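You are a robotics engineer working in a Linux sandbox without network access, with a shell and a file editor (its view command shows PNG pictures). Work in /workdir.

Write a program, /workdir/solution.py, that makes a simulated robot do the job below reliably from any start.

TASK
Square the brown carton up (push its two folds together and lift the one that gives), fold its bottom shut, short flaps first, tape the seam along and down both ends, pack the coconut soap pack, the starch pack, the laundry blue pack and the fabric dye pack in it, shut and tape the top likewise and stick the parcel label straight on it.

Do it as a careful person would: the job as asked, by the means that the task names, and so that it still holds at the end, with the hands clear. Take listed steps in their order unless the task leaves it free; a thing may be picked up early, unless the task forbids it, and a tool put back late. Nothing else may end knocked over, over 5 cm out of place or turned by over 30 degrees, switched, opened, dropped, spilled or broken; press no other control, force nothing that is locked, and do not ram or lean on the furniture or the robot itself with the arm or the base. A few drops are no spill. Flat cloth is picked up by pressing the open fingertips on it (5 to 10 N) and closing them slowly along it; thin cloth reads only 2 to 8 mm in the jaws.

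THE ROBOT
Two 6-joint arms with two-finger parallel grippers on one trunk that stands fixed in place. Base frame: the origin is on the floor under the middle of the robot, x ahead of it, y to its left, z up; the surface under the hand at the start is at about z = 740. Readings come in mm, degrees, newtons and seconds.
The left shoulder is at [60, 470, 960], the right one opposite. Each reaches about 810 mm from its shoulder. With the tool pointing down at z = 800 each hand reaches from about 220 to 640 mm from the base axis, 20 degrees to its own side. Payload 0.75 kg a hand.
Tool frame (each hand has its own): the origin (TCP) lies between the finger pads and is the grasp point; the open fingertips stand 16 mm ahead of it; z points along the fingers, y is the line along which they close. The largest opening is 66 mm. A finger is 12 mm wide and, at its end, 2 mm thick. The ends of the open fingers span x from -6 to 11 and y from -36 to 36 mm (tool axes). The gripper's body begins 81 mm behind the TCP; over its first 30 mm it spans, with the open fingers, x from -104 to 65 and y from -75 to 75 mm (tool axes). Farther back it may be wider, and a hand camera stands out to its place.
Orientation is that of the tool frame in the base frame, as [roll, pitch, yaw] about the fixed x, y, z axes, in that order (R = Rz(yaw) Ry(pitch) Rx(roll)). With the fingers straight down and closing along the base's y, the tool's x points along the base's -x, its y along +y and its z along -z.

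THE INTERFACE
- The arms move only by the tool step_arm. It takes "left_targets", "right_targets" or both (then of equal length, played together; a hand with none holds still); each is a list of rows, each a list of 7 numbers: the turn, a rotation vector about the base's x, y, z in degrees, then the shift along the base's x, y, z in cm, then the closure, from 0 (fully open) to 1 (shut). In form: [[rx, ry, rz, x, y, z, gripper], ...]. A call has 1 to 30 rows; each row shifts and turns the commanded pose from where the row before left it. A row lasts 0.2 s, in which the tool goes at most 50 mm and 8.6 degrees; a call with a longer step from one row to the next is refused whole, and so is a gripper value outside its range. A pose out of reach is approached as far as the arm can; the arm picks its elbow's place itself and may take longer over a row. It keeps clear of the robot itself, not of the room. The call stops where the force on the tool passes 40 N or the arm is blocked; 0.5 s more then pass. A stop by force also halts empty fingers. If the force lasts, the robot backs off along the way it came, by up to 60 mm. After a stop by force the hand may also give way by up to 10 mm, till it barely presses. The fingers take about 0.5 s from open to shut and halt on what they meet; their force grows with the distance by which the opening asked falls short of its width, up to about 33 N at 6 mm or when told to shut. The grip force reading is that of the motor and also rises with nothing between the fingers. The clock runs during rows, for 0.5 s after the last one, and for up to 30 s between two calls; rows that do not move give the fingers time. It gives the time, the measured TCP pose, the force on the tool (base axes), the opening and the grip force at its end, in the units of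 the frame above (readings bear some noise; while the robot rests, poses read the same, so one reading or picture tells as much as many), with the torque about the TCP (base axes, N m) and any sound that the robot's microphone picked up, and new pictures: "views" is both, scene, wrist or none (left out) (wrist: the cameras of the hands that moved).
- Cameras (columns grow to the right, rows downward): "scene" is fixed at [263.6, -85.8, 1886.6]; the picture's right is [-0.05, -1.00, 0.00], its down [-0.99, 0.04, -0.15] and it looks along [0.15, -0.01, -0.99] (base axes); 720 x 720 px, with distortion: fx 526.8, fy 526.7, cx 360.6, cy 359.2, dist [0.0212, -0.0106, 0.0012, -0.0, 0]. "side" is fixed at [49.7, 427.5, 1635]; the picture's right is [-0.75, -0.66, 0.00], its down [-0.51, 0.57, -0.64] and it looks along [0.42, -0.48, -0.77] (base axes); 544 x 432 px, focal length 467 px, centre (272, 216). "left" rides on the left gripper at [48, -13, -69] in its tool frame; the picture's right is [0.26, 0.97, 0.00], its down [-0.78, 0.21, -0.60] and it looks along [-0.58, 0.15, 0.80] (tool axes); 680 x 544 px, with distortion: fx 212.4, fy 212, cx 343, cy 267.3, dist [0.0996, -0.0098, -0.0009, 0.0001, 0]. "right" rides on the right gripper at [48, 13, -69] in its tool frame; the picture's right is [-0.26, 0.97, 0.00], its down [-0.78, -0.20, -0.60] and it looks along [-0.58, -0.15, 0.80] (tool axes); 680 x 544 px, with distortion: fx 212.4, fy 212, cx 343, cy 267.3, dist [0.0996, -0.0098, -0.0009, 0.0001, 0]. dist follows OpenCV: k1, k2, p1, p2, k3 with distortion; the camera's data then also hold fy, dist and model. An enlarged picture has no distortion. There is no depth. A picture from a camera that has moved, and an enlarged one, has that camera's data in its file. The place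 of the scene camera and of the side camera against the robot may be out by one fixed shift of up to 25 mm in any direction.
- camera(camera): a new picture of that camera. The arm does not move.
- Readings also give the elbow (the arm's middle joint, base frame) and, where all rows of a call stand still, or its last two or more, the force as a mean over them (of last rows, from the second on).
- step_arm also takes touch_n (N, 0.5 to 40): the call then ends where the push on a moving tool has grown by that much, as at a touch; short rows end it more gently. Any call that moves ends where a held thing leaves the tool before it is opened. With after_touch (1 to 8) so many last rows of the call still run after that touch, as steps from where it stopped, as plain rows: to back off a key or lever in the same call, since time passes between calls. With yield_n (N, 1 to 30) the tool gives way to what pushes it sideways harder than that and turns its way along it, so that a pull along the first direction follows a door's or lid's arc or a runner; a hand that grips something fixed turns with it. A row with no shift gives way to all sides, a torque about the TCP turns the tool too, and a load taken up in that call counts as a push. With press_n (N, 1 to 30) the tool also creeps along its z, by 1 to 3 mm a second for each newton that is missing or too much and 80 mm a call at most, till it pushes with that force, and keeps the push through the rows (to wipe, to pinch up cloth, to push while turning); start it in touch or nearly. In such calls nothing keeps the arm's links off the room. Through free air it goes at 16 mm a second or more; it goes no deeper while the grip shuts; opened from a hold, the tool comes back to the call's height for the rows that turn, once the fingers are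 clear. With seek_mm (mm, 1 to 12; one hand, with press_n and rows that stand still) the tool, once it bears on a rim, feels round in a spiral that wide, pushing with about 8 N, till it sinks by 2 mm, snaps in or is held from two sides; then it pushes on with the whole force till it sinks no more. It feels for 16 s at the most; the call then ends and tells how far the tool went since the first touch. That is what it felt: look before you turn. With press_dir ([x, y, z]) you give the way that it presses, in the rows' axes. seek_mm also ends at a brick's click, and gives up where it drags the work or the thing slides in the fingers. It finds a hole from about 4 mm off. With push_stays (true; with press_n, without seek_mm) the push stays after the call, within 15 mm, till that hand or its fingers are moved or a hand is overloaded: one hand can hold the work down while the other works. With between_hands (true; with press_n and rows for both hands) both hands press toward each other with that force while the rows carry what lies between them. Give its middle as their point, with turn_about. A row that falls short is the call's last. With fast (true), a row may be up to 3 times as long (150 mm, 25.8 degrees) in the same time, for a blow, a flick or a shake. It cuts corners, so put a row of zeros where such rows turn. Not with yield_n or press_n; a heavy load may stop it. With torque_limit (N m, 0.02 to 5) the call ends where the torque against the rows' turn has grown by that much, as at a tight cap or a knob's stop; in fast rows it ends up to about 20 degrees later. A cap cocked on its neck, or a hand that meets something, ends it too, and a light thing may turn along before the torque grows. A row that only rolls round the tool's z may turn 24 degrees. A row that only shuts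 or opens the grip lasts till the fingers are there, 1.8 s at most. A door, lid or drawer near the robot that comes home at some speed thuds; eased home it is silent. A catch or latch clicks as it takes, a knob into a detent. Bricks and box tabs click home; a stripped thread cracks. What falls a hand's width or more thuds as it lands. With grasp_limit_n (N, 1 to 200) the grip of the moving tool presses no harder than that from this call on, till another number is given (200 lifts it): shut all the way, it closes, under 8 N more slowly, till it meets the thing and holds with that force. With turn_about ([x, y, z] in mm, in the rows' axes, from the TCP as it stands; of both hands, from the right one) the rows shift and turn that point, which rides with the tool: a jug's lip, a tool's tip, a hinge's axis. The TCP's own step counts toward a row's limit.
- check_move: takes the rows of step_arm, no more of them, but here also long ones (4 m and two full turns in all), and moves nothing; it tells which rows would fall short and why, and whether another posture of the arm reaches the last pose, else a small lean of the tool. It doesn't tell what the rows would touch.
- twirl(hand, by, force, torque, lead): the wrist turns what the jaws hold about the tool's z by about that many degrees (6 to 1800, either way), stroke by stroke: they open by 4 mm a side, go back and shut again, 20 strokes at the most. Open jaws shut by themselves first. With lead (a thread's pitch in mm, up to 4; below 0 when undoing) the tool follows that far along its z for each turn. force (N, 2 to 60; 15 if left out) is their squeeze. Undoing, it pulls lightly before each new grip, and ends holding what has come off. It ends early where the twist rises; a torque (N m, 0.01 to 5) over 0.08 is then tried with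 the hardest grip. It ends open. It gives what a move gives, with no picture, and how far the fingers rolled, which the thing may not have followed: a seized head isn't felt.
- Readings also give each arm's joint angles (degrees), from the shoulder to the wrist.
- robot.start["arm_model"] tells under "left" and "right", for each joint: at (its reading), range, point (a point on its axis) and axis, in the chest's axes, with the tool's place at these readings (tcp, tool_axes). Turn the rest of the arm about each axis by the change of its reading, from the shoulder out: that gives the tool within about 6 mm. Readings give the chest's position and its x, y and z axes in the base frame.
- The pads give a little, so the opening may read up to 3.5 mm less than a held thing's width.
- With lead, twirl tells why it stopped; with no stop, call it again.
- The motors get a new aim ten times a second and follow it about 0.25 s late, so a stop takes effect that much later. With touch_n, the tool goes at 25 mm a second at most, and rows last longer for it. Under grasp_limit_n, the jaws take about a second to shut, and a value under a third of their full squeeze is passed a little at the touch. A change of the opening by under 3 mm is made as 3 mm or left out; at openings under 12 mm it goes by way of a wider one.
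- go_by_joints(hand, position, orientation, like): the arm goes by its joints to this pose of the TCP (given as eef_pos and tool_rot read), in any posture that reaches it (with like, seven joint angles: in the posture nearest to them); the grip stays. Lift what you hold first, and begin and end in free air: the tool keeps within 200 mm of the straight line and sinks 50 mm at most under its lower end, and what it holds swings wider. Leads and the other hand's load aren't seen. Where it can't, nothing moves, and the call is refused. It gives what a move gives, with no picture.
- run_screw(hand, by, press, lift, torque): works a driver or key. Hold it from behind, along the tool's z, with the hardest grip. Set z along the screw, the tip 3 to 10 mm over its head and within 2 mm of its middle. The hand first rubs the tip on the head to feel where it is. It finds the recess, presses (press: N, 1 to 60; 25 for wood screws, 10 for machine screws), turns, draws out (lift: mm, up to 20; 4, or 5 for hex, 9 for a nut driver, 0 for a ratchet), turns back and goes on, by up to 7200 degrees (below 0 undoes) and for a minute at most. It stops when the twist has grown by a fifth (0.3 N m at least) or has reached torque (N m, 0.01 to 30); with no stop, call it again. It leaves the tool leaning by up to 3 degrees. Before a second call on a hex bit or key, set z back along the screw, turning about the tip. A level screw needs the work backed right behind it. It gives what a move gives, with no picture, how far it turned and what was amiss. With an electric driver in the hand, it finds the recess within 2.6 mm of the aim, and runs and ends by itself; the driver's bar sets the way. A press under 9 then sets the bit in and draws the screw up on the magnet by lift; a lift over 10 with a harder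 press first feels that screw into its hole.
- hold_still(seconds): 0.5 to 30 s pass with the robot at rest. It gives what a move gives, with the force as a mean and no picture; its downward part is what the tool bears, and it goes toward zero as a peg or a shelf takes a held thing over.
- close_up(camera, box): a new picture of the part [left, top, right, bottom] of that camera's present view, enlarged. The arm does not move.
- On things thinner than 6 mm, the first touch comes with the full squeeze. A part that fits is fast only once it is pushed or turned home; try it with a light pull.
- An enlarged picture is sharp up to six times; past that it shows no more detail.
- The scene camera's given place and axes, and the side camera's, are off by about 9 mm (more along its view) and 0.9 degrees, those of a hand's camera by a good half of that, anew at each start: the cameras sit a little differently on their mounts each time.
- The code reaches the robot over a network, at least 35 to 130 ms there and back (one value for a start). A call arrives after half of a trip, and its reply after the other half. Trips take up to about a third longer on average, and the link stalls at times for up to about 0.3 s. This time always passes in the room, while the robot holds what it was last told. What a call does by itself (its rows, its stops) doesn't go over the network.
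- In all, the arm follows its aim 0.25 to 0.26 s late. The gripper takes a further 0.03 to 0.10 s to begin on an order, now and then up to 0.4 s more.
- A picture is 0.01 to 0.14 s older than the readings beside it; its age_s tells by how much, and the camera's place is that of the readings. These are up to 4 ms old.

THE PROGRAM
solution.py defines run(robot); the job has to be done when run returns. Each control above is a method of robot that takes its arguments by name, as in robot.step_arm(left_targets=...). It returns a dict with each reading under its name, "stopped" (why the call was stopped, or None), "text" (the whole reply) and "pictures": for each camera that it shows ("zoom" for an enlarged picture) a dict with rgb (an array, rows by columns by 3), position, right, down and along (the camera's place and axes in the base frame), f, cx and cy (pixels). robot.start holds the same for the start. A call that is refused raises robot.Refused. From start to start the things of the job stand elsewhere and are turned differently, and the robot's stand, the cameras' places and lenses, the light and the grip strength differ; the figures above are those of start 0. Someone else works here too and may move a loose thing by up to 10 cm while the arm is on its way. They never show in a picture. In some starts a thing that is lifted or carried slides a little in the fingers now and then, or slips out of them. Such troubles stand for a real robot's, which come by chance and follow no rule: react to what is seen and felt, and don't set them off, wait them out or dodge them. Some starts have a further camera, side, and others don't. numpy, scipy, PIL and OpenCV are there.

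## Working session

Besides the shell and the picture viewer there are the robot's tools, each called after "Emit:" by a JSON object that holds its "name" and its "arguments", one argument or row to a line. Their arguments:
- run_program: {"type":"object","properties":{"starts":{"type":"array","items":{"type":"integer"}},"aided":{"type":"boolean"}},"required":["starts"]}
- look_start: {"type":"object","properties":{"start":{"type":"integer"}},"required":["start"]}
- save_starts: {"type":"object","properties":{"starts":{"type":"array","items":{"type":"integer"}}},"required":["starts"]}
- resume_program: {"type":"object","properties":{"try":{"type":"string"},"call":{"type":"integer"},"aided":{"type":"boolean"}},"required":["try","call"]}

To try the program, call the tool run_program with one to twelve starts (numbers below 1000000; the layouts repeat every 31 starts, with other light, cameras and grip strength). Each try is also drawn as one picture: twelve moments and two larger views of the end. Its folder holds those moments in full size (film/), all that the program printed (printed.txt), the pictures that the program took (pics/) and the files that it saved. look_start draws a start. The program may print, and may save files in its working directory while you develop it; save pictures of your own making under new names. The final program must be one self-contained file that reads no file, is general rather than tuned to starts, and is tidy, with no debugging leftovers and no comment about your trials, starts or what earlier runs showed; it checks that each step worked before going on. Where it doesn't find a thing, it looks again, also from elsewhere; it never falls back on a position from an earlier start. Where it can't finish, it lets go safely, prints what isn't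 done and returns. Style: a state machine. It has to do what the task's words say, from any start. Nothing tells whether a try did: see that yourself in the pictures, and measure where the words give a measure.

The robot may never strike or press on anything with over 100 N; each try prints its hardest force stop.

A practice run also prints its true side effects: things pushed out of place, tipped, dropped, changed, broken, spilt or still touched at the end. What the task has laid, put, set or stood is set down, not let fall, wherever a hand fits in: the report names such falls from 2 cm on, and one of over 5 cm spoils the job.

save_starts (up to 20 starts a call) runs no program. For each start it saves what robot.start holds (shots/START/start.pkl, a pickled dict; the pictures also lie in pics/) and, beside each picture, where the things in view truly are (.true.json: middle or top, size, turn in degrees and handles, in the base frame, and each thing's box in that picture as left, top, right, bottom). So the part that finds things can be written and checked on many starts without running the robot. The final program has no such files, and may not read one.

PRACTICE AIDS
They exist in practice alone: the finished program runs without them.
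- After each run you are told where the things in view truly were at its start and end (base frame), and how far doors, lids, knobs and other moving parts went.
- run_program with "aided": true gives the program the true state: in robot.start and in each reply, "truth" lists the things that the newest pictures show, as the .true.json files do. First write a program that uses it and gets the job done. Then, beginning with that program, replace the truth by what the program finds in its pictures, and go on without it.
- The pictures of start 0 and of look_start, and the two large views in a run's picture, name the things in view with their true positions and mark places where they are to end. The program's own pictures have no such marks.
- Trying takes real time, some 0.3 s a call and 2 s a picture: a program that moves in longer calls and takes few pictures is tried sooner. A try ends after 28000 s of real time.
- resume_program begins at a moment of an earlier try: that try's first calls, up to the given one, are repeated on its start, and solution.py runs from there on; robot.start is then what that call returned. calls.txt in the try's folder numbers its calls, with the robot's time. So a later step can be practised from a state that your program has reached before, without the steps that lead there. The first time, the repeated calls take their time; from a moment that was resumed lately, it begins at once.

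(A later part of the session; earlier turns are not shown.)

```bash
cd /workdir && cat src/a_motion.py
```

```text
"""Squares up a flat carton, tapes its bottom, packs it, tapes its top and labels it.

Lengths are in mm, angles in degrees, forces in newtons, all in the base frame unless said otherwise.
"""
from collections import Counter, namedtuple
from itertools import product

import cv2
import numpy as np
from scipy.optimize import least_squares
from scipy.spatial.transform import Rotation

TABLE = 740.0
X, Y, Z = np.eye(3)
ZERO = np.zeros(3)


class Trouble(Exception):
    """A step did not go as it should."""


class Blocked(Trouble):
    """A motion was stopped by force or fell short."""


# ------------------------------------------------------------------ geometry

def vec(*values):
    return np.array(values, float)


def unit(v):
    return np.asarray(v, float) / np.linalg.norm(v)


def sin(a):
    return np.sin(np.radians(a))


def cos(a):
    return np.cos(np.radians(a))


def tan(a):
    return np.tan(np.radians(a))


def atan2(y, x):
    return np.degrees(np.arctan2(y, x))


def wrap(a, period=360):
    return (a + period / 2) % period - period / 2


def turn(rotvec):
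    return Rotation.from_rotvec(rotvec, degrees=True).as_matrix()


def turn_between(a, b):
    """The rotation vector that takes the axes a to the axes b."""
    return Rotation.from_matrix(b @ a.T).as_rotvec(degrees=True)


def yaw(a):
    c, s = cos(a), sin(a)
    return np.array([[c, -s, 0], [s, c, 0], [0, 0, 1]])


def pitch(a):
    c, s = cos(a), sin(a)
    return np.array([[c, 0, s], [0, 1, 0], [-s, 0, c]])


def axes(z, y):
    """Tool axes with the fingers along z, closing as nearly along y as they can."""
    z = unit(z)
    y = unit(y - z * (y @ z))
    return np.stack([np.cross(y, z), y, z], 1)


def leaning(y, *leans):
    """Tool axes that point down and close along y, with the wrist leant by each (direction, angle)."""
    return axes(-Z - sum(d * tan(a) for d, a in leans), y)


class Place:
    """A level frame on the table: u runs along a thing, n across it."""

    def __init__(self, x, y, heading):
        self.centre = vec(x, y, TABLE)
        self.heading = heading
        self.u, self.n = yaw(heading).T[:2]

    def at(self, u=0.0, n=0.0, z=0.0):
        return self.centre + self.u * u + self.n * n + Z * z

    def local(self, p):
        return (p - self.centre) @ yaw(self.heading)

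    def placed(self, points):
        return self.centre + points @ yaw(self.heading).T

    def moved(self, u=0.0, n=0.0, turned=0.0):
        return Place(*self.at(u, n)[:2], self.heading + turned)

    def shifted(self, by):
        return Place(*(self.centre + by)[:2], self.heading)

    def near(self, other, distance, angle):
        return np.linalg.norm(self.centre - other.centre) < distance and abs(wrap(self.heading - other.heading)) < angle


class Block(namedtuple("Block", "place length width height")):
    """A box that stands on the table."""

    def distance(self, points, radii=0):
        """From the nearest of the balls round these points; below zero where one reaches inside."""
        beyond = np.abs(self.place.local(points)) - vec(self.length / 2, self.width / 2, self.height)
        return (np.linalg.norm(np.maximum(beyond, 0), axis=1) + np.minimum(beyond.max(1), 0) - radii).min()


# ------------------------------------------------------------------ the arms

HANDS = ("left", "right")
SIDE = {"left": -1, "right": 1}
SHOULDER = {"left": vec(60, 470, 960), "right": vec(60, -470, 960)}
UPPER_ARM, FOREARM, HAND, ELBOW_KINK = 305.94, 300.0, 199.7, 11.31
LOWEST, HIGHEST = vec(-172, -102, 4, -172, -103, -172), vec(172, 68, 176, 172, 124, 172)
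STICTION = vec(0.2, 1.1, 0.5, 0.22, 0.23, 0.28)     # how far each joint stays behind its command
GIVE = vec(0.37, 0.27, 0.14, 0.59, 0.14, 2.1)       # how far each joint yields to one N m
FINGERTIPS = vec(0, 0, 16)
FULL_OPENING = 66.0
CRUISE = 285.0                                      # the height above the table that is clear of all the work
HULL = np.array([(x, y, z) for x in (-25, 25) for y in (-75, -35, 0, 35, 75) for z in (-81, -111)]
                + [(x, y, z) for x, z in ((65, -69), (65, -94), (-101, -96), (-90, -150)) for y in (-25, 25)]
                + [(x, y, z) for x in (-35, 35) for y in (-35, 35) for z in (-140, -200)]
                + [(x, y, -35) for x in (-18, 22) for y in (-52, 52)], float)      # points on the hand's body
PEDESTAL = Block(Place(0, 0, 0), 340, 1300, 94)

Way = namedtuple("Way", "p R grip push", defaults=(None,) * 4)
Way.__doc__ = "A waypoint: the working point, tool axes, closure and force to exert; None keeps the last."


def links(hand, q):
    """The elbow, the wrist, the tool's axes and the six joint axes at the joint angles q."""
    s = SIDE[hand]
    trunk = yaw(s * q[0])
    forearm = trunk @ pitch(q[1] + q[2])
    rolled = forearm @ yaw(s * q[3])
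    R = rolled @ pitch(q[4]) @ yaw(s * q[5])
    elbow = SHOULDER[hand] + (trunk @ pitch(q[1] + ELBOW_KINK))[:, 2] * UPPER_ARM
    wrist = elbow + forearm[:, 2] * FOREARM
    return elbow, wrist, R, (s * Z, trunk[:, 1], trunk[:, 1], s * forearm[:, 2], rolled[:, 1], s * R[:, 2])


def forward(hand, q):
    _, wrist, R, _ = links(hand, q)
    return wrist + R[:, 2] * HAND, R


def inverse(hand, p, R):
    """The joint angles (elbow up, wrist bent forward) of a TCP pose, or None where it is too far."""
    s = SIDE[hand]
    w = p - R[:, 2] * HAND - SHOULDER[hand]
    d = np.linalg.norm(w)
    if d > UPPER_ARM + FOREARM - 2:
        return None
    base = atan2(w[1], w[0])
    raised = np.degrees(np.arccos((UPPER_ARM ** 2 + d * d - FOREARM ** 2) / (2 * UPPER_ARM * d)))
    bent = np.degrees(np.arccos((d * d - UPPER_ARM ** 2 - FOREARM ** 2) / (2 * UPPER_ARM * FOREARM)))
    shoulder = atan2(np.hypot(w[0], w[1]), w[2]) - raised - ELBOW_KINK
    elbow = bent + ELBOW_KINK
    M = (yaw(base) @ pitch(shoulder + elbow)).T @ R
    return vec(s * base, shoulder, elbow, s * atan2(M[1, 2], M[0, 2]),
               np.degrees(np.arccos(np.clip(M[2, 2], -1, 1))), s * atan2(M[2, 1], -M[2, 0]))


def sag(hand, q):
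    """How far the joints sink under the arm's own weight."""
    _, _, R, axis = links(hand, q)
    moment, out = np.cross(R[:, 2], -Z), sin(q[1] + q[2])
    return vec(0, 1.2 * sin(q[1] + ELBOW_KINK) + 0.55 * out, 0.4 * out,
               0.55 * moment @ axis[3], 0.15 * moment @ axis[4], 0)


def strain(hand, q, force, point):
    """How far the joints' commands must lead for a point of the tool to exert a force."""
    elbow, wrist, R, axis = links(hand, q)
    p = wrist + R @ (point + Z * HAND)
    pivots = (SHOULDER[hand], SHOULDER[hand], elbow, wrist, wrist, wrist)
    return GIVE * vec(*[np.cross(p - o, force) @ a for o, a in zip(pivots, axis)]) / 1000


class Arm:
    """One arm's calibration, its load and what it was last told."""

    def __init__(self, hand):
        self.hand = hand
        self.offset, self.shift = np.zeros(6), ZERO     # true pose = forward(reading + offset) + shift
        self.mount = np.zeros(6)                        # the hand camera's turn and shift on its mount
        self.point = FINGERTIPS                         # the working point, in the tool's frame
        self.weight, self.weight_at, self.load = 0.0, ZERO, []  # the load's parts are convex, in the tool's frame
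        self.grip, self.push = 0.0, ZERO
        self.command = self.aim = None
        self.adrift = False                             # whether the commanded pose is only roughly known
        self.lag, self.trim = np.zeros(6), np.zeros(6)

    def pose(self, q):
        p, R = forward(self.hand, q + self.offset)
        return p + self.shift + R @ self.point, R

    def solve(self, p, R):
        """The joint readings that put the working point at p, or None where the arm can't."""
        q = inverse(self.hand, p - self.shift - R @ self.point, R)
        if q is None or np.any(q - self.offset < LOWEST) or np.any(q - self.offset > HIGHEST):
            return None
        return q - self.offset

    def leeway(self, ways, obstacles=()):
        """How far the arm stays from its limits and from obstacles; below zero where it can't follow the waypoints."""
        path = [inverse(self.hand, way.p - self.shift - way.R @ self.point, way.R) for way in ways]
        if any(q is None for q in path):
            return -100.0
        path = np.array(path) - self.offset
        if len(path) > 1 and np.abs(np.diff(path, axis=0))[:, 3:].max() > 130:
            return -100.0
        hull = np.concatenate([way.p + (HULL - self.point) @ way.R.T for way in ways])
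        room = min(block.distance(hull) for block in (PEDESTAL, *obstacles))
        elbow = min(path[:, 2].min() - 18, 160 - path[:, 2].max())
        return min((path - LOWEST).min(), (HIGHEST - path).min(), elbow, path[:, 4].min() - 8, room / 3)

    def arch(self, q, steps):
        """The way to q with the joints turning evenly, and the shoulder drawn back so that the hand leaves and arrives steeply."""
        points = np.array([self.pose(k)[0] for k in np.linspace(self.aim, q, 21)])
        gone = np.append(0, np.cumsum(np.linalg.norm(np.diff(points[:, :2], axis=0), axis=1)))
        wanted = np.minimum(TABLE + CRUISE, np.minimum(points[0, 2] + gone / 2, points[-1, 2] + (gone[-1] - gone) / 2))
        rise = np.degrees((wanted - points[:, 2]) / np.linalg.norm((points - SHOULDER[self.hand])[:, :2], axis=1))
        back = np.clip(max(rise[1:-1] / sin(np.arange(9, 180, 9))), 0, 9)
        return np.linspace(self.aim, q, steps + 1) - np.outer(sin(np.linspace(0, 180, steps + 1)), vec(0, back, 0, 0, 0, 0))

    def lead(self, q, lag, push):
        """The TCP pose to command so that the soft joints come to rest at q."""
        load = strain(self.hand, q, push, self.point) + strain(self.hand, q, Z * self.weight, self.weight_at)
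        return forward(self.hand, q - sag(self.hand, q) + STICTION * lag + self.trim + load)

    def unload(self):
        self.point, self.weight, self.load = FINGERTIPS, 0.0, []

    def restart(self, command, q, adrift):
        self.command, self.aim, self.push, self.adrift = command, q, ZERO, adrift
        self.lag, self.trim = np.clip(sag(self.hand, q) / STICTION, -1, 1), np.zeros(6)


class Body:
    """Moves the two arms in true coordinates, allowing for their sag, friction and give."""

    def __init__(self, robot):
        self.robot = robot
        self.reading = robot.start
        self.arms = {hand: Arm(hand) for hand in HANDS}
        self.sounds = []

    def call(self, control, **arguments):
        try:
            reply = getattr(self.robot, control)(**arguments)
        except self.robot.Refused as refusal:
            raise Trouble(f"{control} was refused: {refusal}") from refusal
        if "left_eef_pos" in reply:
            self.reading = reply
        if reply.get("heard"):
            self.sounds += str(reply["heard"]).split(", ")
        return reply

    def joints(self, hand):
        return np.array(self.reading[hand + "_joint angles"], float)[[0, 1, 3, 4, 5, 6]]

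    def pose(self, hand):
        return self.arms[hand].pose(self.joints(hand))

    def aim(self, hand):
        return self.arms[hand].pose(self.arms[hand].aim)

    def miss(self, hand):
        """Where the working point is, less where it should be."""
        return self.pose(hand)[0] - self.aim(hand)[0]

    def opening(self, hand):
        return self.reading[hand + "_grip_width"]

    def holds(self, hand):
        """Whether a hand is shut on something as thick as a pack or a handle."""
        return self.arms[hand].grip == 1 and self.opening(hand) > 15

    def ease(self, ways, obstacles=()):
        return min(self.arms[hand].leeway(ways[hand], obstacles) for hand in ways)

    def choose(self, options, plan, enough=6, obstacles=()):
        """The first option whose waypoints the hands follow with ease, or else the easiest."""
        return max(options, key=lambda option: min(enough, self.ease(plan(option), obstacles)))

    def wait(self, seconds):
        self.call("hold_still", seconds=seconds)

    def take_over(self, hand, p, R):
        """Brings an arm to a pose by the robot's own planner, which fixes its commanded pose."""
        angles = Rotation.from_matrix(R).as_euler("xyz", degrees=True)
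        self.call("go_by_joints", hand=hand, position=p.tolist(), orientation=angles.tolist(),
                  like=[float(a) for a in self.reading[hand + "_joint angles"]])
        self.arms[hand].restart((p, R), self.joints(hand), False)

    def steady(self, *hands):
        """Fixes the commanded poses again that a stop has left uncertain."""
        for hand in hands:
            arm = self.arms[hand]
            if arm.adrift:
                self.take_over(hand, *forward(hand, arm.aim - sag(hand, arm.aim)))

    def grip(self, hand, closure, **options):
        """Shuts or opens the fingers with the arm at rest; gives the opening reached."""
        self.arms[hand].grip = closure
        self.call("step_arm", **{hand + "_targets": [[0, 0, 0, 0, 0, 0, closure]] * 2}, **options)
        return self.opening(hand)

    def move(self, ways, step=25, twist=6):
        """Straight moves through waypoints, the hands in time with each other; step is mm a row."""
        legs = {}
        for hand, way in ways.items():
            arm = self.arms[hand]
            legs[hand] = [Way(*self.aim(hand), arm.grip, arm.push)]
            for given in ([way] if isinstance(way, Way) else way):
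                legs[hand].append(Way(*[old if new is None else new for old, new in zip(legs[hand][-1], given)]))
        paths = {hand: [] for hand in legs}
        for i in range(1, max(map(len, legs.values()))):
            pairs = {hand: (leg[min(i - 1, len(leg) - 1)], leg[min(i, len(leg) - 1)]) for hand, leg in legs.items()}
            rows = max(max(np.linalg.norm(b.p - a.p) / step, np.linalg.norm(turn_between(a.R, b.R)) / twist,
                           np.linalg.norm(b.push - a.push) / 4) for a, b in pairs.values())
            rows = max(1, int(np.ceil(rows - 1e-6)))
            for hand, (a, b) in pairs.items():
                for k in np.arange(1, rows + 1) / rows:
                    q = self.arms[hand].solve(a.p + (b.p - a.p) * k, turn(turn_between(a.R, b.R) * k) @ a.R)
                    last = paths[hand][-1][0] if paths[hand] else self.arms[hand].aim
                    if q is None or np.abs(q - last).max() > 60:
                        raise Trouble(f"the {hand} arm can't go straight to {b.p.round()}")
                    paths[hand].append((q, b.grip, a.push + (b.push - a.push) * k))
        self.play(paths)

    def swing(self, ways, step=42, twist=7.5):
        """Moves by the joints through free air."""
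        self.steady(*ways)
        ends = {hand: self.arms[hand].solve(way.p, way.R) for hand, way in ways.items()}
        for hand, q in ends.items():
            if q is None:
                raise Trouble(f"the {hand} arm can't reach {ways[hand].p.round()}")
        if all(np.abs(q - self.arms[hand].aim).max() < 0.1 and ways[hand].grip is None for hand, q in ends.items()):
            return
        rows = 1
        for hand, q in ends.items():
            poses = [forward(hand, k) for k in self.arms[hand].arch(q, 20)]
            for (p, R), (p2, R2) in zip(poses, poses[1:]):
                rows = max(rows, 20 * np.linalg.norm(p2 - p) / step, 20 * np.linalg.norm(turn_between(R, R2)) / twist)
        paths = {}
        for hand, q in ends.items():
            arm = self.arms[hand]
            grip = arm.grip if ways[hand].grip is None else ways[hand].grip
            paths[hand] = [(k, grip, ZERO) for k in arm.arch(q, int(np.ceil(rows)))[1:]]
        self.play(paths)
        for hand in ways:
            self.arms[hand].adrift = np.linalg.norm(self.miss(hand)) > 18
        self.steady(*ways)

    def settle(self, *hands, within=1.5, tries=3):
        """Trims the commands of free hands until they stand where they should."""
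        for _ in range(tries):
            astray = [hand for hand in hands if np.linalg.norm(self.miss(hand)) > within]
            if not astray:
                return
            for hand in astray:
                arm = self.arms[hand]
                error = arm.aim - self.joints(hand)
                wrong, onward = np.abs(error) > 0.1, np.sign(error) == np.sign(arm.lag)
                arm.trim = np.clip(arm.trim + error * wrong * np.where(onward, 0.9, 0.5), -0.7, 0.7)
                lag = np.sign(error) * np.where(onward, np.maximum(np.abs(arm.lag), 0.8), 0.5)
                arm.lag = np.where(wrong, lag, arm.lag)
            self.play({hand: [(self.arms[hand].aim, self.arms[hand].grip, self.arms[hand].push)] for hand in astray})

    def play(self, paths):
        """Sends paths of (joint angles, closure, force) to the robot as rows."""
        states = {}
        for hand, path in paths.items():
            arm = self.arms[hand]
            states[hand] = [(arm.command, arm.aim, arm.lag, arm.grip, arm.push)]
            for q, grip, push in path:
                _, last, lag, _, _ = states[hand][-1]
                lag = np.clip(lag + (q - last) / 0.15, -1, 1)
                states[hand].append((arm.lead(q, lag, push), q, lag, grip, push))
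        rows, after = {hand: [] for hand in paths}, {hand: [] for hand in paths}
        for i in range(1, len(next(iter(states.values())))):
            steps = {hand: (s[i][0][0] - s[i - 1][0][0], turn_between(s[i - 1][0][1], s[i][0][1]))
                     for hand, s in states.items()}
            parts = 1 + int(max(max(np.linalg.norm(d) / 49, np.linalg.norm(r) / 8.5) for d, r in steps.values()))
            for hand, (shift, rotvec) in steps.items():
                (p, R), q = states[hand][i - 1][:2]
                _, q2, lag, grip, push = states[hand][i]
                for k in np.arange(1, parts + 1) / parts:
                    rows[hand].append([float(v) for v in (*rotvec / parts, *shift / parts / 10, grip)])
                    after[hand].append(((p + shift * k, turn(rotvec * k) @ R), q + (q2 - q) * k, lag, grip, push))
        for i in range(0, len(next(iter(rows.values()))), 30):
            reply = self.call("step_arm", **{hand + "_targets": rows[hand][i:i + 30] for hand in rows})
            short = any("out of reach" in key for key in reply)
            for hand in rows:
                arm = self.arms[hand]
                arm.command, arm.aim, arm.lag, arm.grip, arm.push = after[hand][i:i + 30][-1]
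            if reply["stopped"] or short:
                self.regain({hand: after[hand][i:i + 30] for hand in rows}, "now the measured" in str(reply["stopped"]))
                raise Blocked(reply["stopped"] or "a pose was out of reach")

    def regain(self, planned, reset):
        """Works out the commanded poses after a call that ended early; a reset makes both the measured ones."""
        for hand in HANDS if reset else planned:
            q = self.joints(hand)
            if reset:
                R = Rotation.from_euler("xyz", self.reading[hand + "_tool_rot"], degrees=True).as_matrix()
                command = vec(*self.reading[hand + "_eef_pos"]), R
            else:
                command = min(planned[hand], key=lambda state: np.abs(state[1] - q).sum())[0]
            self.arms[hand].restart(command, q, True)
```

```bash
cd /workdir && sed -n 1,520p src/d_job.py
```

```text
# ------------------------------------------------------------------ the job

STEPS = ("square the carton up", "fold the bottom shut", "tape the bottom", *[f"pack the {name}" for name in PACKS],
         "fold the top shut", "tape the top", "put the tape gun back", "stick the label on")
SEAM_HEIGHT = {"bottom": 179.0, "top": 105.5}           # of the shut flaps, with that face of the carton up
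SPREAD = {"bottom": 0, "top": -38}                      # how far in the long flaps stand before they are folded
TAPE_DOWN = {"bottom": (54, 50), "top": (45, 43)}       # how far down the near and the far end the roller goes
GUN_LEAN, GUN_ANGLE = 15.0, 35.0                        # of the fingers toward the nose: picking up, and in use
GUN_WEIGHT, GUN_NOSE, ROLLER_RADIUS = 4.5, 191.0, 12.0
GUN_GRIP, GUN_BALANCE = vec(55.5, 0, -7), vec(110, 10, 0)
GUN_DISCS = vec((-50, 0, 12), (-10, 0, 12), (30, 0, 12), (70, 0, 14), (*GUN_ROLL[:2], 54), (190, -15, 25), (*GUN_ROLLER[:2], 14))
GUN_FINGERS = vec((GUN_GRIP[0] - 10, 0, 38))            # the room that they take at the handle, as a disc likewise
BERTH = {"bottom": 105, "top": 85}                      # that its grip and its roll need from the standing carton
ROLLING = END_WALL + ROLLER_RADIUS                      # where the roller's middle is on an end wall
WALL_TILT, WALL_TWIST = {1: -4, -1: 64}, {1: 10, -1: 8} # of the gun on the near and the far end; of the hand beyond that
FLOOR, PACK_BITE = 7.5, 16.0
PACKING = {                                             # place in the carton, lean of the hand that puts it there
    "coconut soap pack": (52, -35, 25), "starch pack": (52, 35, 25),
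    "laundry blue pack": (-48, -35, -6), "fabric dye pack": (-48, 35, -6),
}
LABEL_ASIDE = 29.0
FINGER_CORNER = vec(-6, 0, 16)
BACK_OF_TABLE = Block(Place(900, 0, 0), 500, 2000, 450)
BEYOND_CARTON = (vec(-40, 400, 390), vec(-150, 300, 450), vec(60, 330, 440))    # a hand camera's places, from the left
OVERHEAD = ((-50, 400, Y), (-90, 420, X), (40, 330, Y))                         # its places ahead and up, and its wide way


def room(block, G, discs):
    """The gap between a block and discs (x, y, radius) that go with a thing at G."""
    return block.distance(G.placed(discs * [1, 1, 0]), discs[:, 2])


def crowding(K, face, G):
    """How much too near the gun lying at G is to the carton standing at K."""
    return max(0, BERTH[face] - Block(K, 227, 157, 200).distance(G.placed(vec(GUN_GRIP, GUN_ROLL))))


class Folds(namedtuple("Folds", "K near back rest floor", defaults=(2.0, 0.0))):
    """The poses that square up the carton lying at K.

    The hands work at near along the folds, the left one leant across by back;
    rest and floor are the heights at which the left and the right one feel the table.
    """

    def post(self, u, z=0, lean=29, push=0):
        """The shut left hand, as a stop for the left fold."""
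        K = self.K
        R = turn(K.u * self.back) @ leaning(-K.u, (-K.u, lean))
        return Way(K.at(u, self.near, self.rest + z), R, 1.0, (K.u - Z / 4) * push)

    def guard(self, angle):
        """The left hand, climbing the wall that rises over it."""
        height = np.interp(angle, [68, 78, 88, 100], [0, 16, 34, 58])
        return self.post(-114 + height / tan(angle), height, np.interp(angle, [68, 78, 88, 100], [29, 35, 42, 48]))

    def lifter(self, u, z, lean=10, push=0):
        """The corner of the right fingers, against the right fold."""
        K = self.K
        return Way(K.at(u, self.near, self.floor + z), leaning(-K.n, (K.u, lean)), 0.8, -K.u * push)

    def arc(self, angle, inside):
        """The right hand with the wall raised by angle, that far inside the fold's circle."""
        r = WIDTH - inside
        return self.lifter(LENGTH / 2 + r * cos(angle), CARD + r * sin(angle), np.interp(angle, [20, 60], [10, 20]))

    def ways(self):
        return {"left": [self.post(-119, 90), self.post(-119), self.guard(100)],
                "right": [self.lifter(269, 90), self.lifter(269, 0), self.arc(100, 8)]}


class Job:
    """The steps of the job; each is a state of the machine and gives the next one."""

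    def __init__(self, robot):
        self.body = Body(robot)
        self.eyes = Eyes(self.body)
        self.face, self.done = "bottom", set()
        self.seen = {}                                  # the last sighting of each thing
        self.carton = self.station = self.tray = self.feeder = self.folds = None
        self.gun_home = self.gun_aside = self.gun_axes = self.label_hold = None
        self.gun_handled = False                        # since it was last seen
        self.twist = self.droop = 0                     # of the hand that presses the roller on a wall
        self.strip_whole = False                        # whether the tape has sounded as if laid in one piece
        self.label_down = False                         # whether the label has touched the carton

    # ---- looking

    def watching(self, hand, eye, target, wide):
        """The pose that puts a hand's camera at eye, aimed at target with its wide way about along wide."""
        arm, lens = self.body.arms[hand], self.eyes.lenses[hand][0]
        ways = [Way(eye + R @ (arm.point - lens), R) for R in (axes(target - eye, wide), axes(target - eye, -wide))]
        return self.body.choose(ways, lambda way: {hand: [way]}, 30)

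    def park(self, *hands, attempt=0):
        """Takes hands aside, to where their cameras see the carton."""
        target = self.station.at(z=100) if self.station else vec(430, -30, TABLE)
        self.body.swing({hand: self.watching(hand, target * [1, 1, 0] + Z * TABLE + BEYOND_CARTON[attempt] * [1, -SIDE[hand], 1],
                                             target, X) for hand in hands})

    def find(self, things, near, reach, turns, viewpoint):
        """Looks for one of these things, from up to three viewpoints; viewpoint moves the hands and names the cameras."""
        views = []
        for attempt in range(3):
            views = views[-2:] + self.eyes.look(viewpoint(attempt), near.at(z=things[0].height), max(reach) + 200)
            sighting = self.eyes.locate(views, things, near, reach, turns)
            if sighting.sure():
                self.seen[sighting.thing.name] = sighting
                return sighting
        raise Trouble(f"the {things[0].name} can't be made out")

    def from_aside(self, attempt, hands=HANDS):
        self.park(*hands, attempt=attempt)
        return ["scene", *hands]

    def find_carton(self, *things, near=None, hands=HANDS):
        sighting = self.find(things, near or self.seen["carton"].place, (130, 130), range(-48, 49, 6),
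                             lambda attempt: self.from_aside(attempt, hands))
        self.carton = sighting.place
        return sighting

    def find_from_above(self, hand, thing, near, reach, turns):
        def viewpoint(attempt):
            ahead, up, wide = OVERHEAD[attempt]
            self.body.swing({hand: self.watching(hand, vec(min(near.centre[0], 500) + ahead, near.centre[1], TABLE + up),
                                                 near.at(z=thing.height), wide)})
            return ["scene", hand]

        return self.find([thing], near, reach, turns, viewpoint).place

    def find_gun(self):
        """Looks for the lying tape gun; where someone else has moved it, that is where it belongs from now on."""
        before = self.seen["tape gun"].place if self.gun_home else Place(380, -330, 0)
        G = self.find_from_above("right", LYING_GUN, before, (230, 230), range(-180, 180, 6))
        if not self.gun_home or not (self.gun_handled or G.near(before, 20, 10)):
            self.gun_home = self.gun_aside = G
        self.gun_handled = False
        return G

    def find_label(self):
        L = self.find_from_above("right", flat_label(FEEDER[2]), Place(440, -490, 0), (200, 220), range(-48, 49, 6))
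        self.feeder = Block(L.moved(FEEDER_AHEAD), *FEEDER)
        return L

    def track_carton(self):
        """Follows the shut carton, which the hands at work on it may have shifted."""
        thing = standing(self.face, 90, 90, 1)
        views = self.eyes.look(["scene"], self.carton.at(z=thing.height), 250)
        now = self.eyes.refine(views, thing, self.carton, thing.usual, (36, 24, 14, 8, 5, 4))
        if now.sure() and not now.place.near(self.carton, 5, 2):
            self.carton = now.place

    def confirm(self, name, *cameras):
        """Makes sure, with the hands close by, that a thing is still where it was seen; gives its place."""
        before = self.seen[name]
        views = self.eyes.look(cameras, before.place.at(z=before.thing.height), 250)
        now = self.eyes.refine(views, before.thing, before.place, before.shape, (10, 6, 4))
        if now.support < 0.35 or np.linalg.norm(now.place.centre - before.place.centre) > 8 + 3 * now.doubt:
            raise Trouble(f"the {name} is no longer where it was seen")
        return now.place if now.sure() else before.place

    def tape_shows(self, height, *hands):
        """Whether tape is seen at that height: by the left hand on the far end wall, by the right hand on the near one."""
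        K, top = self.carton, SEAM_HEIGHT[self.face]

        def facing(hand):
            end = SIDE[hand]
            ways = [self.watching(hand, K.at(end * (END_WALL + out), -end * aside, top + up), K.at(end * END_WALL, 0, top - 35), K.n)
                    for out, aside, up in ((150, 40, 110), (140, 80, 120), (130, 130, 130), (100, 140, 150))]
            return self.body.choose(ways, lambda way: {hand: [way]}, 6, [BACK_OF_TABLE])

        self.body.swing({hand: facing(hand) for hand in hands})
        views = self.eyes.look(hands, K.centre, 0)
        self.park(*hands)
        return all(self.eyes.taped(view, K, SIDE[view.camera], height) for view in views)

    # ---- small moves

    def nudge(self, shifts, step=15):
        self.body.move({hand: Way(self.body.aim(hand)[0] + shift, push=ZERO) for hand, shift in shifts.items()}, step)

    def withdraw(self, *hands):
        """Backs hands off what they press, then along their fingers, and lifts them clear of the work."""
        body = self.body
        for hand in hands:
            (p, R), push = body.aim(hand), body.arms[hand].push
            toward = unit((SHOULDER[hand] - p) * [1, 1, 0])

            def plan(pull):
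                free = p - unit(push) * 30 + toward * pull / 5 if push.any() else p
                back = free - R[:, 2] * 35 + toward * pull / 5
                high = back + Z * max(0, TABLE + 270 - back[2]) + toward * pull
                return {hand: [Way(way, R, push=ZERO) for way in (free, back, high)][0 if push.any() else 1:]}

            if p[2] < TABLE + 230 or push.any():
                body.move(plan(body.choose((0, 30, 60, 100, 150, 220), plan, 5)), 13)

    def set_down(self, *hands):
        """Lowers hands until something bears what they carry."""
        body = self.body
        while all(body.miss(hand)[2] < 8 and body.aim(hand)[0][2] > TABLE + 40 for hand in hands):
            body.move({hand: Way(body.aim(hand)[0] - Z * 12) for hand in hands}, 12)

    def let_go(self, *hands):
        """Opens whatever the hands pinch and takes them away."""
        body = self.body
        for hand in hands:
            body.arms[hand].unload()
            if body.arms[hand].grip == 1 and body.opening(hand) > 2:
                body.grip(hand, max(0.0, 1 - (body.opening(hand) + 18) / FULL_OPENING), grasp_limit_n=200)
        self.withdraw(*hands)

    # ---- getting ready

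    def get_ready(self):
        for hand in HANDS:
            self.body.take_over(hand, vec(350, -450 * SIDE[hand], 1080), leaning(Y))
        return self.calibrate

    def calibration_poses(self, hand, target, count):
        """Poses that show the target to a hand's camera, with the arm's joints as different as can be."""
        arm, lens = self.body.arms[hand], self.eyes.lenses[hand][0]
        toward = unit((SHOULDER[hand] - target) * [1, 1, 0])
        options = []
        for back, aside, roll, distance in product((-10, 15, 35, 50), (-45, -22, 0, 22, 45), range(0, 360, 45), (300, 390)):
            R = leaning(yaw(roll) @ Y, (toward, back), (np.cross(Z, toward), aside))
            way = Way(target + R @ (arm.point - lens - Z * distance), R)
            if (way.p - R[:, 2] * HAND)[2] > TABLE + 300 and arm.leeway([way], [BACK_OF_TABLE]) > 12:
                options.append((arm.solve(way.p, way.R), way))
        options = [(q, way) for q, way in options if q[2] < 140]
        angles = np.array([q for q, _ in options]) * [1, 1, 1, 1, 1, 0.6]
        chosen = [np.linalg.norm(angles - angles.mean(0), axis=1).argmin()]
        while len(chosen) < count:
            chosen.append(np.linalg.norm(angles[:, None] - angles[chosen], axis=2).min(1).argmax())
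        return [options[i][1] for i in sorted(chosen, key=lambda i: angles[i, 5])]

    def calibrate(self):
        """Learns how the arms and cameras truly sit from pictures of the flat carton."""
        body, eyes = self.body, self.eyes
        K = self.find([lying(FLAT, 0.2)], Place(450, 40, -90), (150, 240), range(-48, 49, 4),
                      lambda attempt: self.from_aside(attempt)[:1]).place
        middle = K.at(WIDTH / 2, 0, 10)
        views = eyes.look(["scene"], middle, 260)
        for hand in HANDS:
            for way in self.calibration_poses(hand, middle, 8):
                try:
                    body.swing({hand: way})
                except Blocked:
                    self.park(hand)
                views += eyes.look([hand], middle, 0)
            self.park(hand)
            self.confirm("carton", "scene")
        self.seen["carton"] = self.seen["carton"]._replace(place=eyes.calibrate(K, views))
        return self.survey

    def survey(self):
        """Finds the tray, the tape gun and the label feeder, among which the carton is to be worked on."""
        near, packs = Place(480, 330, 0), []
        for name in PACKS:
            packs.append(self.find_from_above("left", lying_pack(name), near, (220, 240), range(-90, 90, 10)))
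        heading = packs[0].heading + np.mean([wrap(P.heading - packs[0].heading, 180) for P in packs])
        self.tray = Block(Place(*np.mean([P.centre[:2] for P in packs], 0), heading), *TRAY)
        self.park("left")
        self.find_label()
        return self.size_up

    def choose_station(self, face, gun=None):
        """A place for the standing carton that both arms work well at, clear of the tray and of the gun."""
        def place(y):
            return Place(385, y, np.interp(y, [-70, 0], [-42, -34]) if face == "bottom" else -33)

        def cost(y):
            S = place(y)
            rim = np.array([S.at(u, n) for u in np.linspace(-114, 114, 13) for n in (-79, 0, 79)])
            cramped = max(0, 18 - self.tray.distance(rim)) + (crowding(S, face, gun) / 2 if gun else 0)
            return cramped + abs(y - (-40 if face == "bottom" else -15)) / 10

        return place(min(range(-70, 21, 2), key=cost))

    # ---- squaring

    def size_up(self):
        """Picks the way of squaring the carton that the arms reach and that has the most room."""
        body = self.body
        G = self.find_gun()
        K = self.find_carton(lying(FLAT, 0.2), lying(20), lying(50)).place
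        body.arms["right"].point = FINGER_CORNER
        felt = self.folds[3:] if self.folds else ()
        options = [Folds(K, *option, *felt) for option in ((0, 0), (-30, 0), (30, 0), (0, -15), (-35, 10), (-35, 20), (-35, 30))]
        ease = [min(6, body.ease(folds.ways())) for folds in options]
        body.arms["right"].unload()
        shifts = sorted((vec(x, y, 0) for x in range(0, -91, -5) for y in range(0, -91, -5)), key=np.linalg.norm)
        flat, station = Block(K.moved(WIDTH / 2), 374, 255, 60), self.choose_station("bottom")
        held = np.concatenate([GUN_DISCS, GUN_FINGERS])

        def shortfall(block, discs, shift, wanted):
            least = min(room(block, G.shifted(shift * k), discs) for k in (0.5, 1))
            return max(0, min(wanted, room(block, G, discs)) - least)

        def effort(shift):
            cramped = shortfall(self.feeder, held, shift, 8) + shortfall(flat, GUN_DISCS, shift, 5)
            cramped += max(0, 350 - G.shifted(shift).at(*GUN_BALANCE)[0]) * shift.any()
            return np.linalg.norm(shift) + 30 * shift.any() + 10 * cramped + 5 * max(0, crowding(station, "bottom", G.shifted(shift)) - 5)

        efforts = [effort(shift) for shift in shifts]

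        def cost(pair):
            i, j = pair
            folds = options[i]
            cramped = max(0, 4 + 4 * (j > 0) - room(Block(K.moved(290, folds.near), 42, 58, 60), G.shifted(shifts[j]), GUN_DISCS))
            cramped += max(0, 8 - self.tray.distance(K.placed(vec((-128, folds.near, 0)))))
            return efforts[j] + 10 * cramped + 40 * (6 - ease[i]) + i

        i, j = min(product(range(len(options)), range(len(shifts))), key=cost)
        self.folds, self.gun_aside = options[i], G.shifted(shifts[j])
        return self.make_room if j else self.square

    def make_room(self):
        self.slide_gun(self.gun_aside)
        return self.square

    def pinch_folds(self):
        """Feels for the table, pushes the two folds together at the right height and lifts the one that gives."""
        body, F = self.body, self.folds
        body.move({"left": F.post(-119, -6 - body.miss("left")[2]), "right": F.lifter(269, -4 - body.miss("right")[2])}, 4)
        F = self.folds = F._replace(rest=body.pose("left")[0][2] - TABLE + 0.5, floor=body.pose("right")[0][2] - TABLE - 1)

        def above(height):
            return body.pose("right")[0][2] - TABLE - F.floor - height

        z, rise = 7.5, 0.0
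        for _ in range(3):
            for _ in range(4):
                body.move({"left": F.post(-116), "right": [F.lifter(268, z + 4), F.lifter(268, z), F.lifter(261, z)]}, 4)
                if abs(above(8.3)) < 1.3:
                    break
                z -= 0.8 * above(8.3)
            body.move({"left": [F.post(-113), F.post(-110, push=13)],
                       "right": [F.lifter(259, z), F.lifter(245, z + rise, push=10)]}, 4)
            if above(4.5) > 0:
                break
            rise -= above(7)
        body.move({"right": F.lifter(240, z + rise + 22, push=10)}, 4)
        body.move({"left": [F.post(-110, push=push) for push in (11, 8, 4)],
                   "right": [F.arc(18, 24), F.arc(28, 15), F.arc(38, 9)]}, 6)

    def square(self):
        """Opens the carton into a tube and folds it past square, so that it springs back to square."""
        body, F, K, skew = self.body, self.folds, self.folds.K, self.seen["carton"].shape[0]
        body.arms["right"].point = FINGER_CORNER
        entry = F.lifter(269, 9) if skew < 10 else F.arc(skew, -18)
        body.swing({"left": F.post(-119, 90), "right": Way(entry.p + Z * 81, entry.R, entry.grip)})
        self.confirm("carton", "scene", *HANDS)
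        self.confirm("tape gun", "scene")
        body.move({"left": F.post(-119, 6), "right": entry}, 12)
        if skew < 10:
            self.pinch_folds()
            F, skew = self.folds, 48
        body.move({"left": F.post(-110), "right": [F.arc(a, 8) for a in np.linspace(skew, 68, 4)]}, 8)
        angles = (73, 78, 83, 88, 94, 100)
        body.move({"left": [F.guard(a) for a in angles], "right": [F.arc(a, 8) for a in angles]}, 6)
        slide = np.interp(K.centre[1], [-70, 130], [55, 130])
        self.nudge({hand: K.u * slide for hand in HANDS}, 10)
        held, start = body.aim("right")[0], body.aim("left")[0]

        def over(angle, up=0):
            """The right fingers bear down in the fold's notch, or else the carton would slide rather than bend."""
            radius = np.interp(angle, [85, 100], [148, 144])
            return Way(held + K.u * (radius * cos(angle) - 148 * cos(97)) + Z * (radius * sin(angle) - 148 * sin(97) + up))

        body.move({"left": [Way(start - K.u * 30 + Z * 10), Way(start - K.u * 140 + Z * 160)],
                   "right": [over(103), over(109)]}, 14)
        body.move({"right": [over(a) for a in np.linspace(109, 139, 5)]}, 8)
        body.wait(3)
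        body.move({"right": [over(a) for a in np.linspace(139, 85, 8)]}, 8)
        body.move({"right": [over(60, 19), over(40, 124)]}, 14)
        body.arms["right"].unload()
        if self.find_carton(lying(83), lying(50), lying(20), lying(FLAT, 0.2), near=K.moved(slide)).shape[0] < 70:
            raise Trouble("the carton did not stay square")
        self.done.add("square the carton up")
        return self.stand_up

    def stand_up(self):
        body = self.body
        K, skew = self.carton, self.seen["carton"].shape[0]
        S = self.station = self.choose_station("bottom", self.gun_aside)
        before, after = np.stack([K.u, K.n, Z], 1), np.stack([S.u, -Z, S.n], 1)

        def plan(option):
            slant, aside = option
            first = K.at(WIDTH * cos(skew) + aside, -90, 1.5 * CARD + WIDTH * sin(skew))
            last = S.at(aside, WIDTH / 2 + CARD / 2, 216)
            ways = []
            for k in np.linspace(0, 1, 13):
                p = first + (last - first) * k
                p[2] = TABLE + 216 * sin(90 * k) + 155 * cos(90 * k) + 28
                frame = turn(turn_between(before, after) * k) @ before
                ways.append(Way(p, frame @ axes(vec(sin(slant), cos(slant), -tan(14 * (1 - k))), Z)))
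            R, back = ways[0].R, first - ways[0].R[:, 2] * 62
            return {"left": [Way(back + Z * 50, R, 0.25), Way(back - Z * 4, R), Way(first - Z * 2, R), *ways,
                             Way(last, ways[-1].R)]}

        ways = plan(body.choose([(20, 0), (14, 0), (7, 0), (24, -20), (26, -40), (30, -55)], plan))["left"]
        body.swing({"left": ways[0]})
        self.confirm("carton", "scene", "right")
        body.move({"left": ways[1:3]}, 14)
        body.settle("left")
        if body.grip("left", 1.0) > 7:
            raise Trouble("the flap is not in the fingers")
        body.move({"left": ways[3:-1]}, 18, 5)
        body.move({"left": ways[-1]}, 6)
        body.grip("left", 0.6)
        self.nudge({"left": -body.aim("left")[1][:, 2] * 80})
        self.find_carton(standing("bottom", 0, 0, 3), near=S)
        return self.fold_short_flaps

    # ---- shutting a face

    def fold_short_flaps(self):
        body = self.body
        K = self.carton
        hinge = SEAM_HEIGHT[self.face] - 7
        slant = 20

        def fork(hand, angle, along, grip, off=0.0):
            out = K.u * SIDE[hand]
            lean = np.interp(angle, [90, 150], [20, 7])
            z = -Z - out * tan(lean) + K.n * tan(slant)
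            R = axes(z, np.cross(K.n, z))
            p = K.at(SIDE[hand] * LENGTH / 2, 23 + 0.6 * slant, hinge) + (Z * cos(angle) - out * sin(angle)) * along
            p = p + (out * cos(angle) + Z * sin(angle)) * (CARD + off + 3 * sin(angle))
            return Way(p + R[:, 1] * (1 - grip) * FULL_OPENING / 2 * np.sign(R[:, 1] @ -out), R, grip)

        def both(poses, step):
            body.move({hand: [fork(hand, *pose) for pose in poses] for hand in HANDS}, step)

        def trial(option):
            nonlocal slant
            slant = option
            return {hand: [fork(hand, 0, 88, 0.1, 25), fork(hand, 150, 56, 1.0)] for hand in HANDS}

        slant = body.choose((20, 24, 28, 32, 36), trial)
        body.swing({hand: fork(hand, 0, 88, 0.1, 25) for hand in HANDS})
        self.confirm("carton", "scene", *HANDS)
        both([(0, 62, 0.1, 14)], 12)
        body.settle(*HANDS, within=2.5)
        both([(0, 62, 0.3), (10, 62, 0.3), (25, 61, 0.3), (45, 60, 0.3)], 5)
        both([(70, 58, 0.4), (90, 54, 0.4), (100, 48, 0.4)], 8)
        deepest = 150 if self.face == "bottom" else 146
        both([(100, 56, 1.0)] + [(a, 56, 1.0) for a in np.linspace(110, deepest, 4)], 7)
        body.move({hand: Way(push=(K.u * SIDE[hand] - Z) * 11) for hand in HANDS})
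        body.wait(20)
        body.move({hand: Way(push=ZERO) for hand in HANDS})
        both([(a, 56, 1.0) for a in (125, 100, 70)] + [(30, 100, 1.0)], 14)
        if self.find_carton(*[standing(self.face, 85, long) for long in (SPREAD[self.face], -5)]).shape[2::2].min() < 70:
            raise Trouble("a short flap did not stay folded")
        return self.fold_long_flaps

    def at_long_flap(self, K, hand, angle, along, off=0.0, push=0.0, lean=0.0):
        """A shut fingertip by a long flap folded in by angle: along it from its crease, and off its outer face."""
        out = -K.n * SIDE[hand]
        normal = out * cos(angle) + Z * sin(angle)
        aside = -SIDE[hand] * np.interp(abs(angle), [10, 55], [17 if off >= 0 else 4, 0])
        p = K.at(aside, -SIDE[hand] * WIDTH / 2, SEAM_HEIGHT[self.face] - CARD)
        p = p + (Z * cos(angle) - out * sin(angle)) * along + normal * (CARD + off)
        return Way(p, leaning(K.n, (K.u * SIDE[hand], 36), (out, lean)), 1.0, -normal * push)

    def fold_long_flaps(self):
        body, K = self.body, self.carton

        def ways(poses, more):
            return {hand: [self.at_long_flap(K, hand, *pose, lean + more) for *pose, lean in poses] for hand in HANDS}

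        folding = [(0, 56, 9, 0, 0), (10, 56, 8, 3, 0), (20, 56, 7, 6, 0), (30, 56, 5, 8, 0), (45, 56, 3, 9, 0),
                   (60, 55, 1, 10, 0), (75, 54, 0, 12, 0), (90, 54, 0, 14, 0)]
        leaving = [(75, 54, 0, 6, 0), (55, 56, 0, 0, 0), (25, 100, 0, 0, 0)]
        if self.face == "bottom":
            above, beside = (0, 110, 28, 0, 0), (0, 58, 24, 0, 0)
        else:
            above, beside = (0, 110, 72, 0, 20), (0, 36, 68, 0, 20)
            folding = [(-35, 56, 16, 0, 20), (-20, 56, 14, 2, 14), (0, 56, 12, 2, 5), *folding]
        more = body.choose((0, 4, 8, 12, 16), lambda more: ways([above, beside, *folding, *leaving], more), 2)
        body.swing({hand: way for hand, (way,) in ways([above], more).items()})
        self.confirm("carton", "scene", *HANDS)
        body.move(ways([beside], more), 14)
        body.move(ways(folding, more), 5)
        body.wait(4)
        body.move(ways(leaving, more), 12)
        if self.find_carton(standing(self.face, 88, 53, 12), standing(self.face, 85, 0, 12)).shape[1::2].min() < 35:
            raise Trouble("a long flap did not stay folded")
        self.done.add(f"fold the {self.face} shut")
        return self.fetch_gun

    # ---- the tape gun

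    def take_handle(self, at, force):
        body = self.body
        self.gun_handled = True
        self.done.discard("put the tape gun back")
        body.move({"right": at}, 15)
        body.settle("right")
        body.grip("right", 0.52, grasp_limit_n=200)
        if not 17 < body.grip("right", 1.0, grasp_limit_n=force) < 27:
            raise Trouble("the tape gun's handle is not in the fingers")

    def slide_gun(self, goal):
        """Takes the lying tape gun by its handle and slides it to the goal."""
        body, G = self.body, self.seen["tape gun"].place

        def plan(option):
            side, lean = option
            start, end, ways = G.at(GUN_BALANCE[0]), goal.at(GUN_BALANCE[0]), []
            for k in np.linspace(0, 1, 7):
                P = Place(*(start + (end - start) * k)[:2], G.heading + wrap(goal.heading - G.heading) * k).moved(-GUN_BALANCE[0])
                R = leaning(P.n * side, (-P.u, lean))
                ways.append(Way(P.at(*GUN_GRIP) + Z * GUN_HEIGHT + R @ FINGERTIPS, R))
            return {"right": [Way(ways[0].p + Z * 120, ways[0].R, 0.25), *ways, Way(ways[-1].p + Z * 120, R)]}

        option = body.choose([(side, lean) for lean in (GUN_LEAN, 8, 25) for side in (1, -1)], plan)
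```

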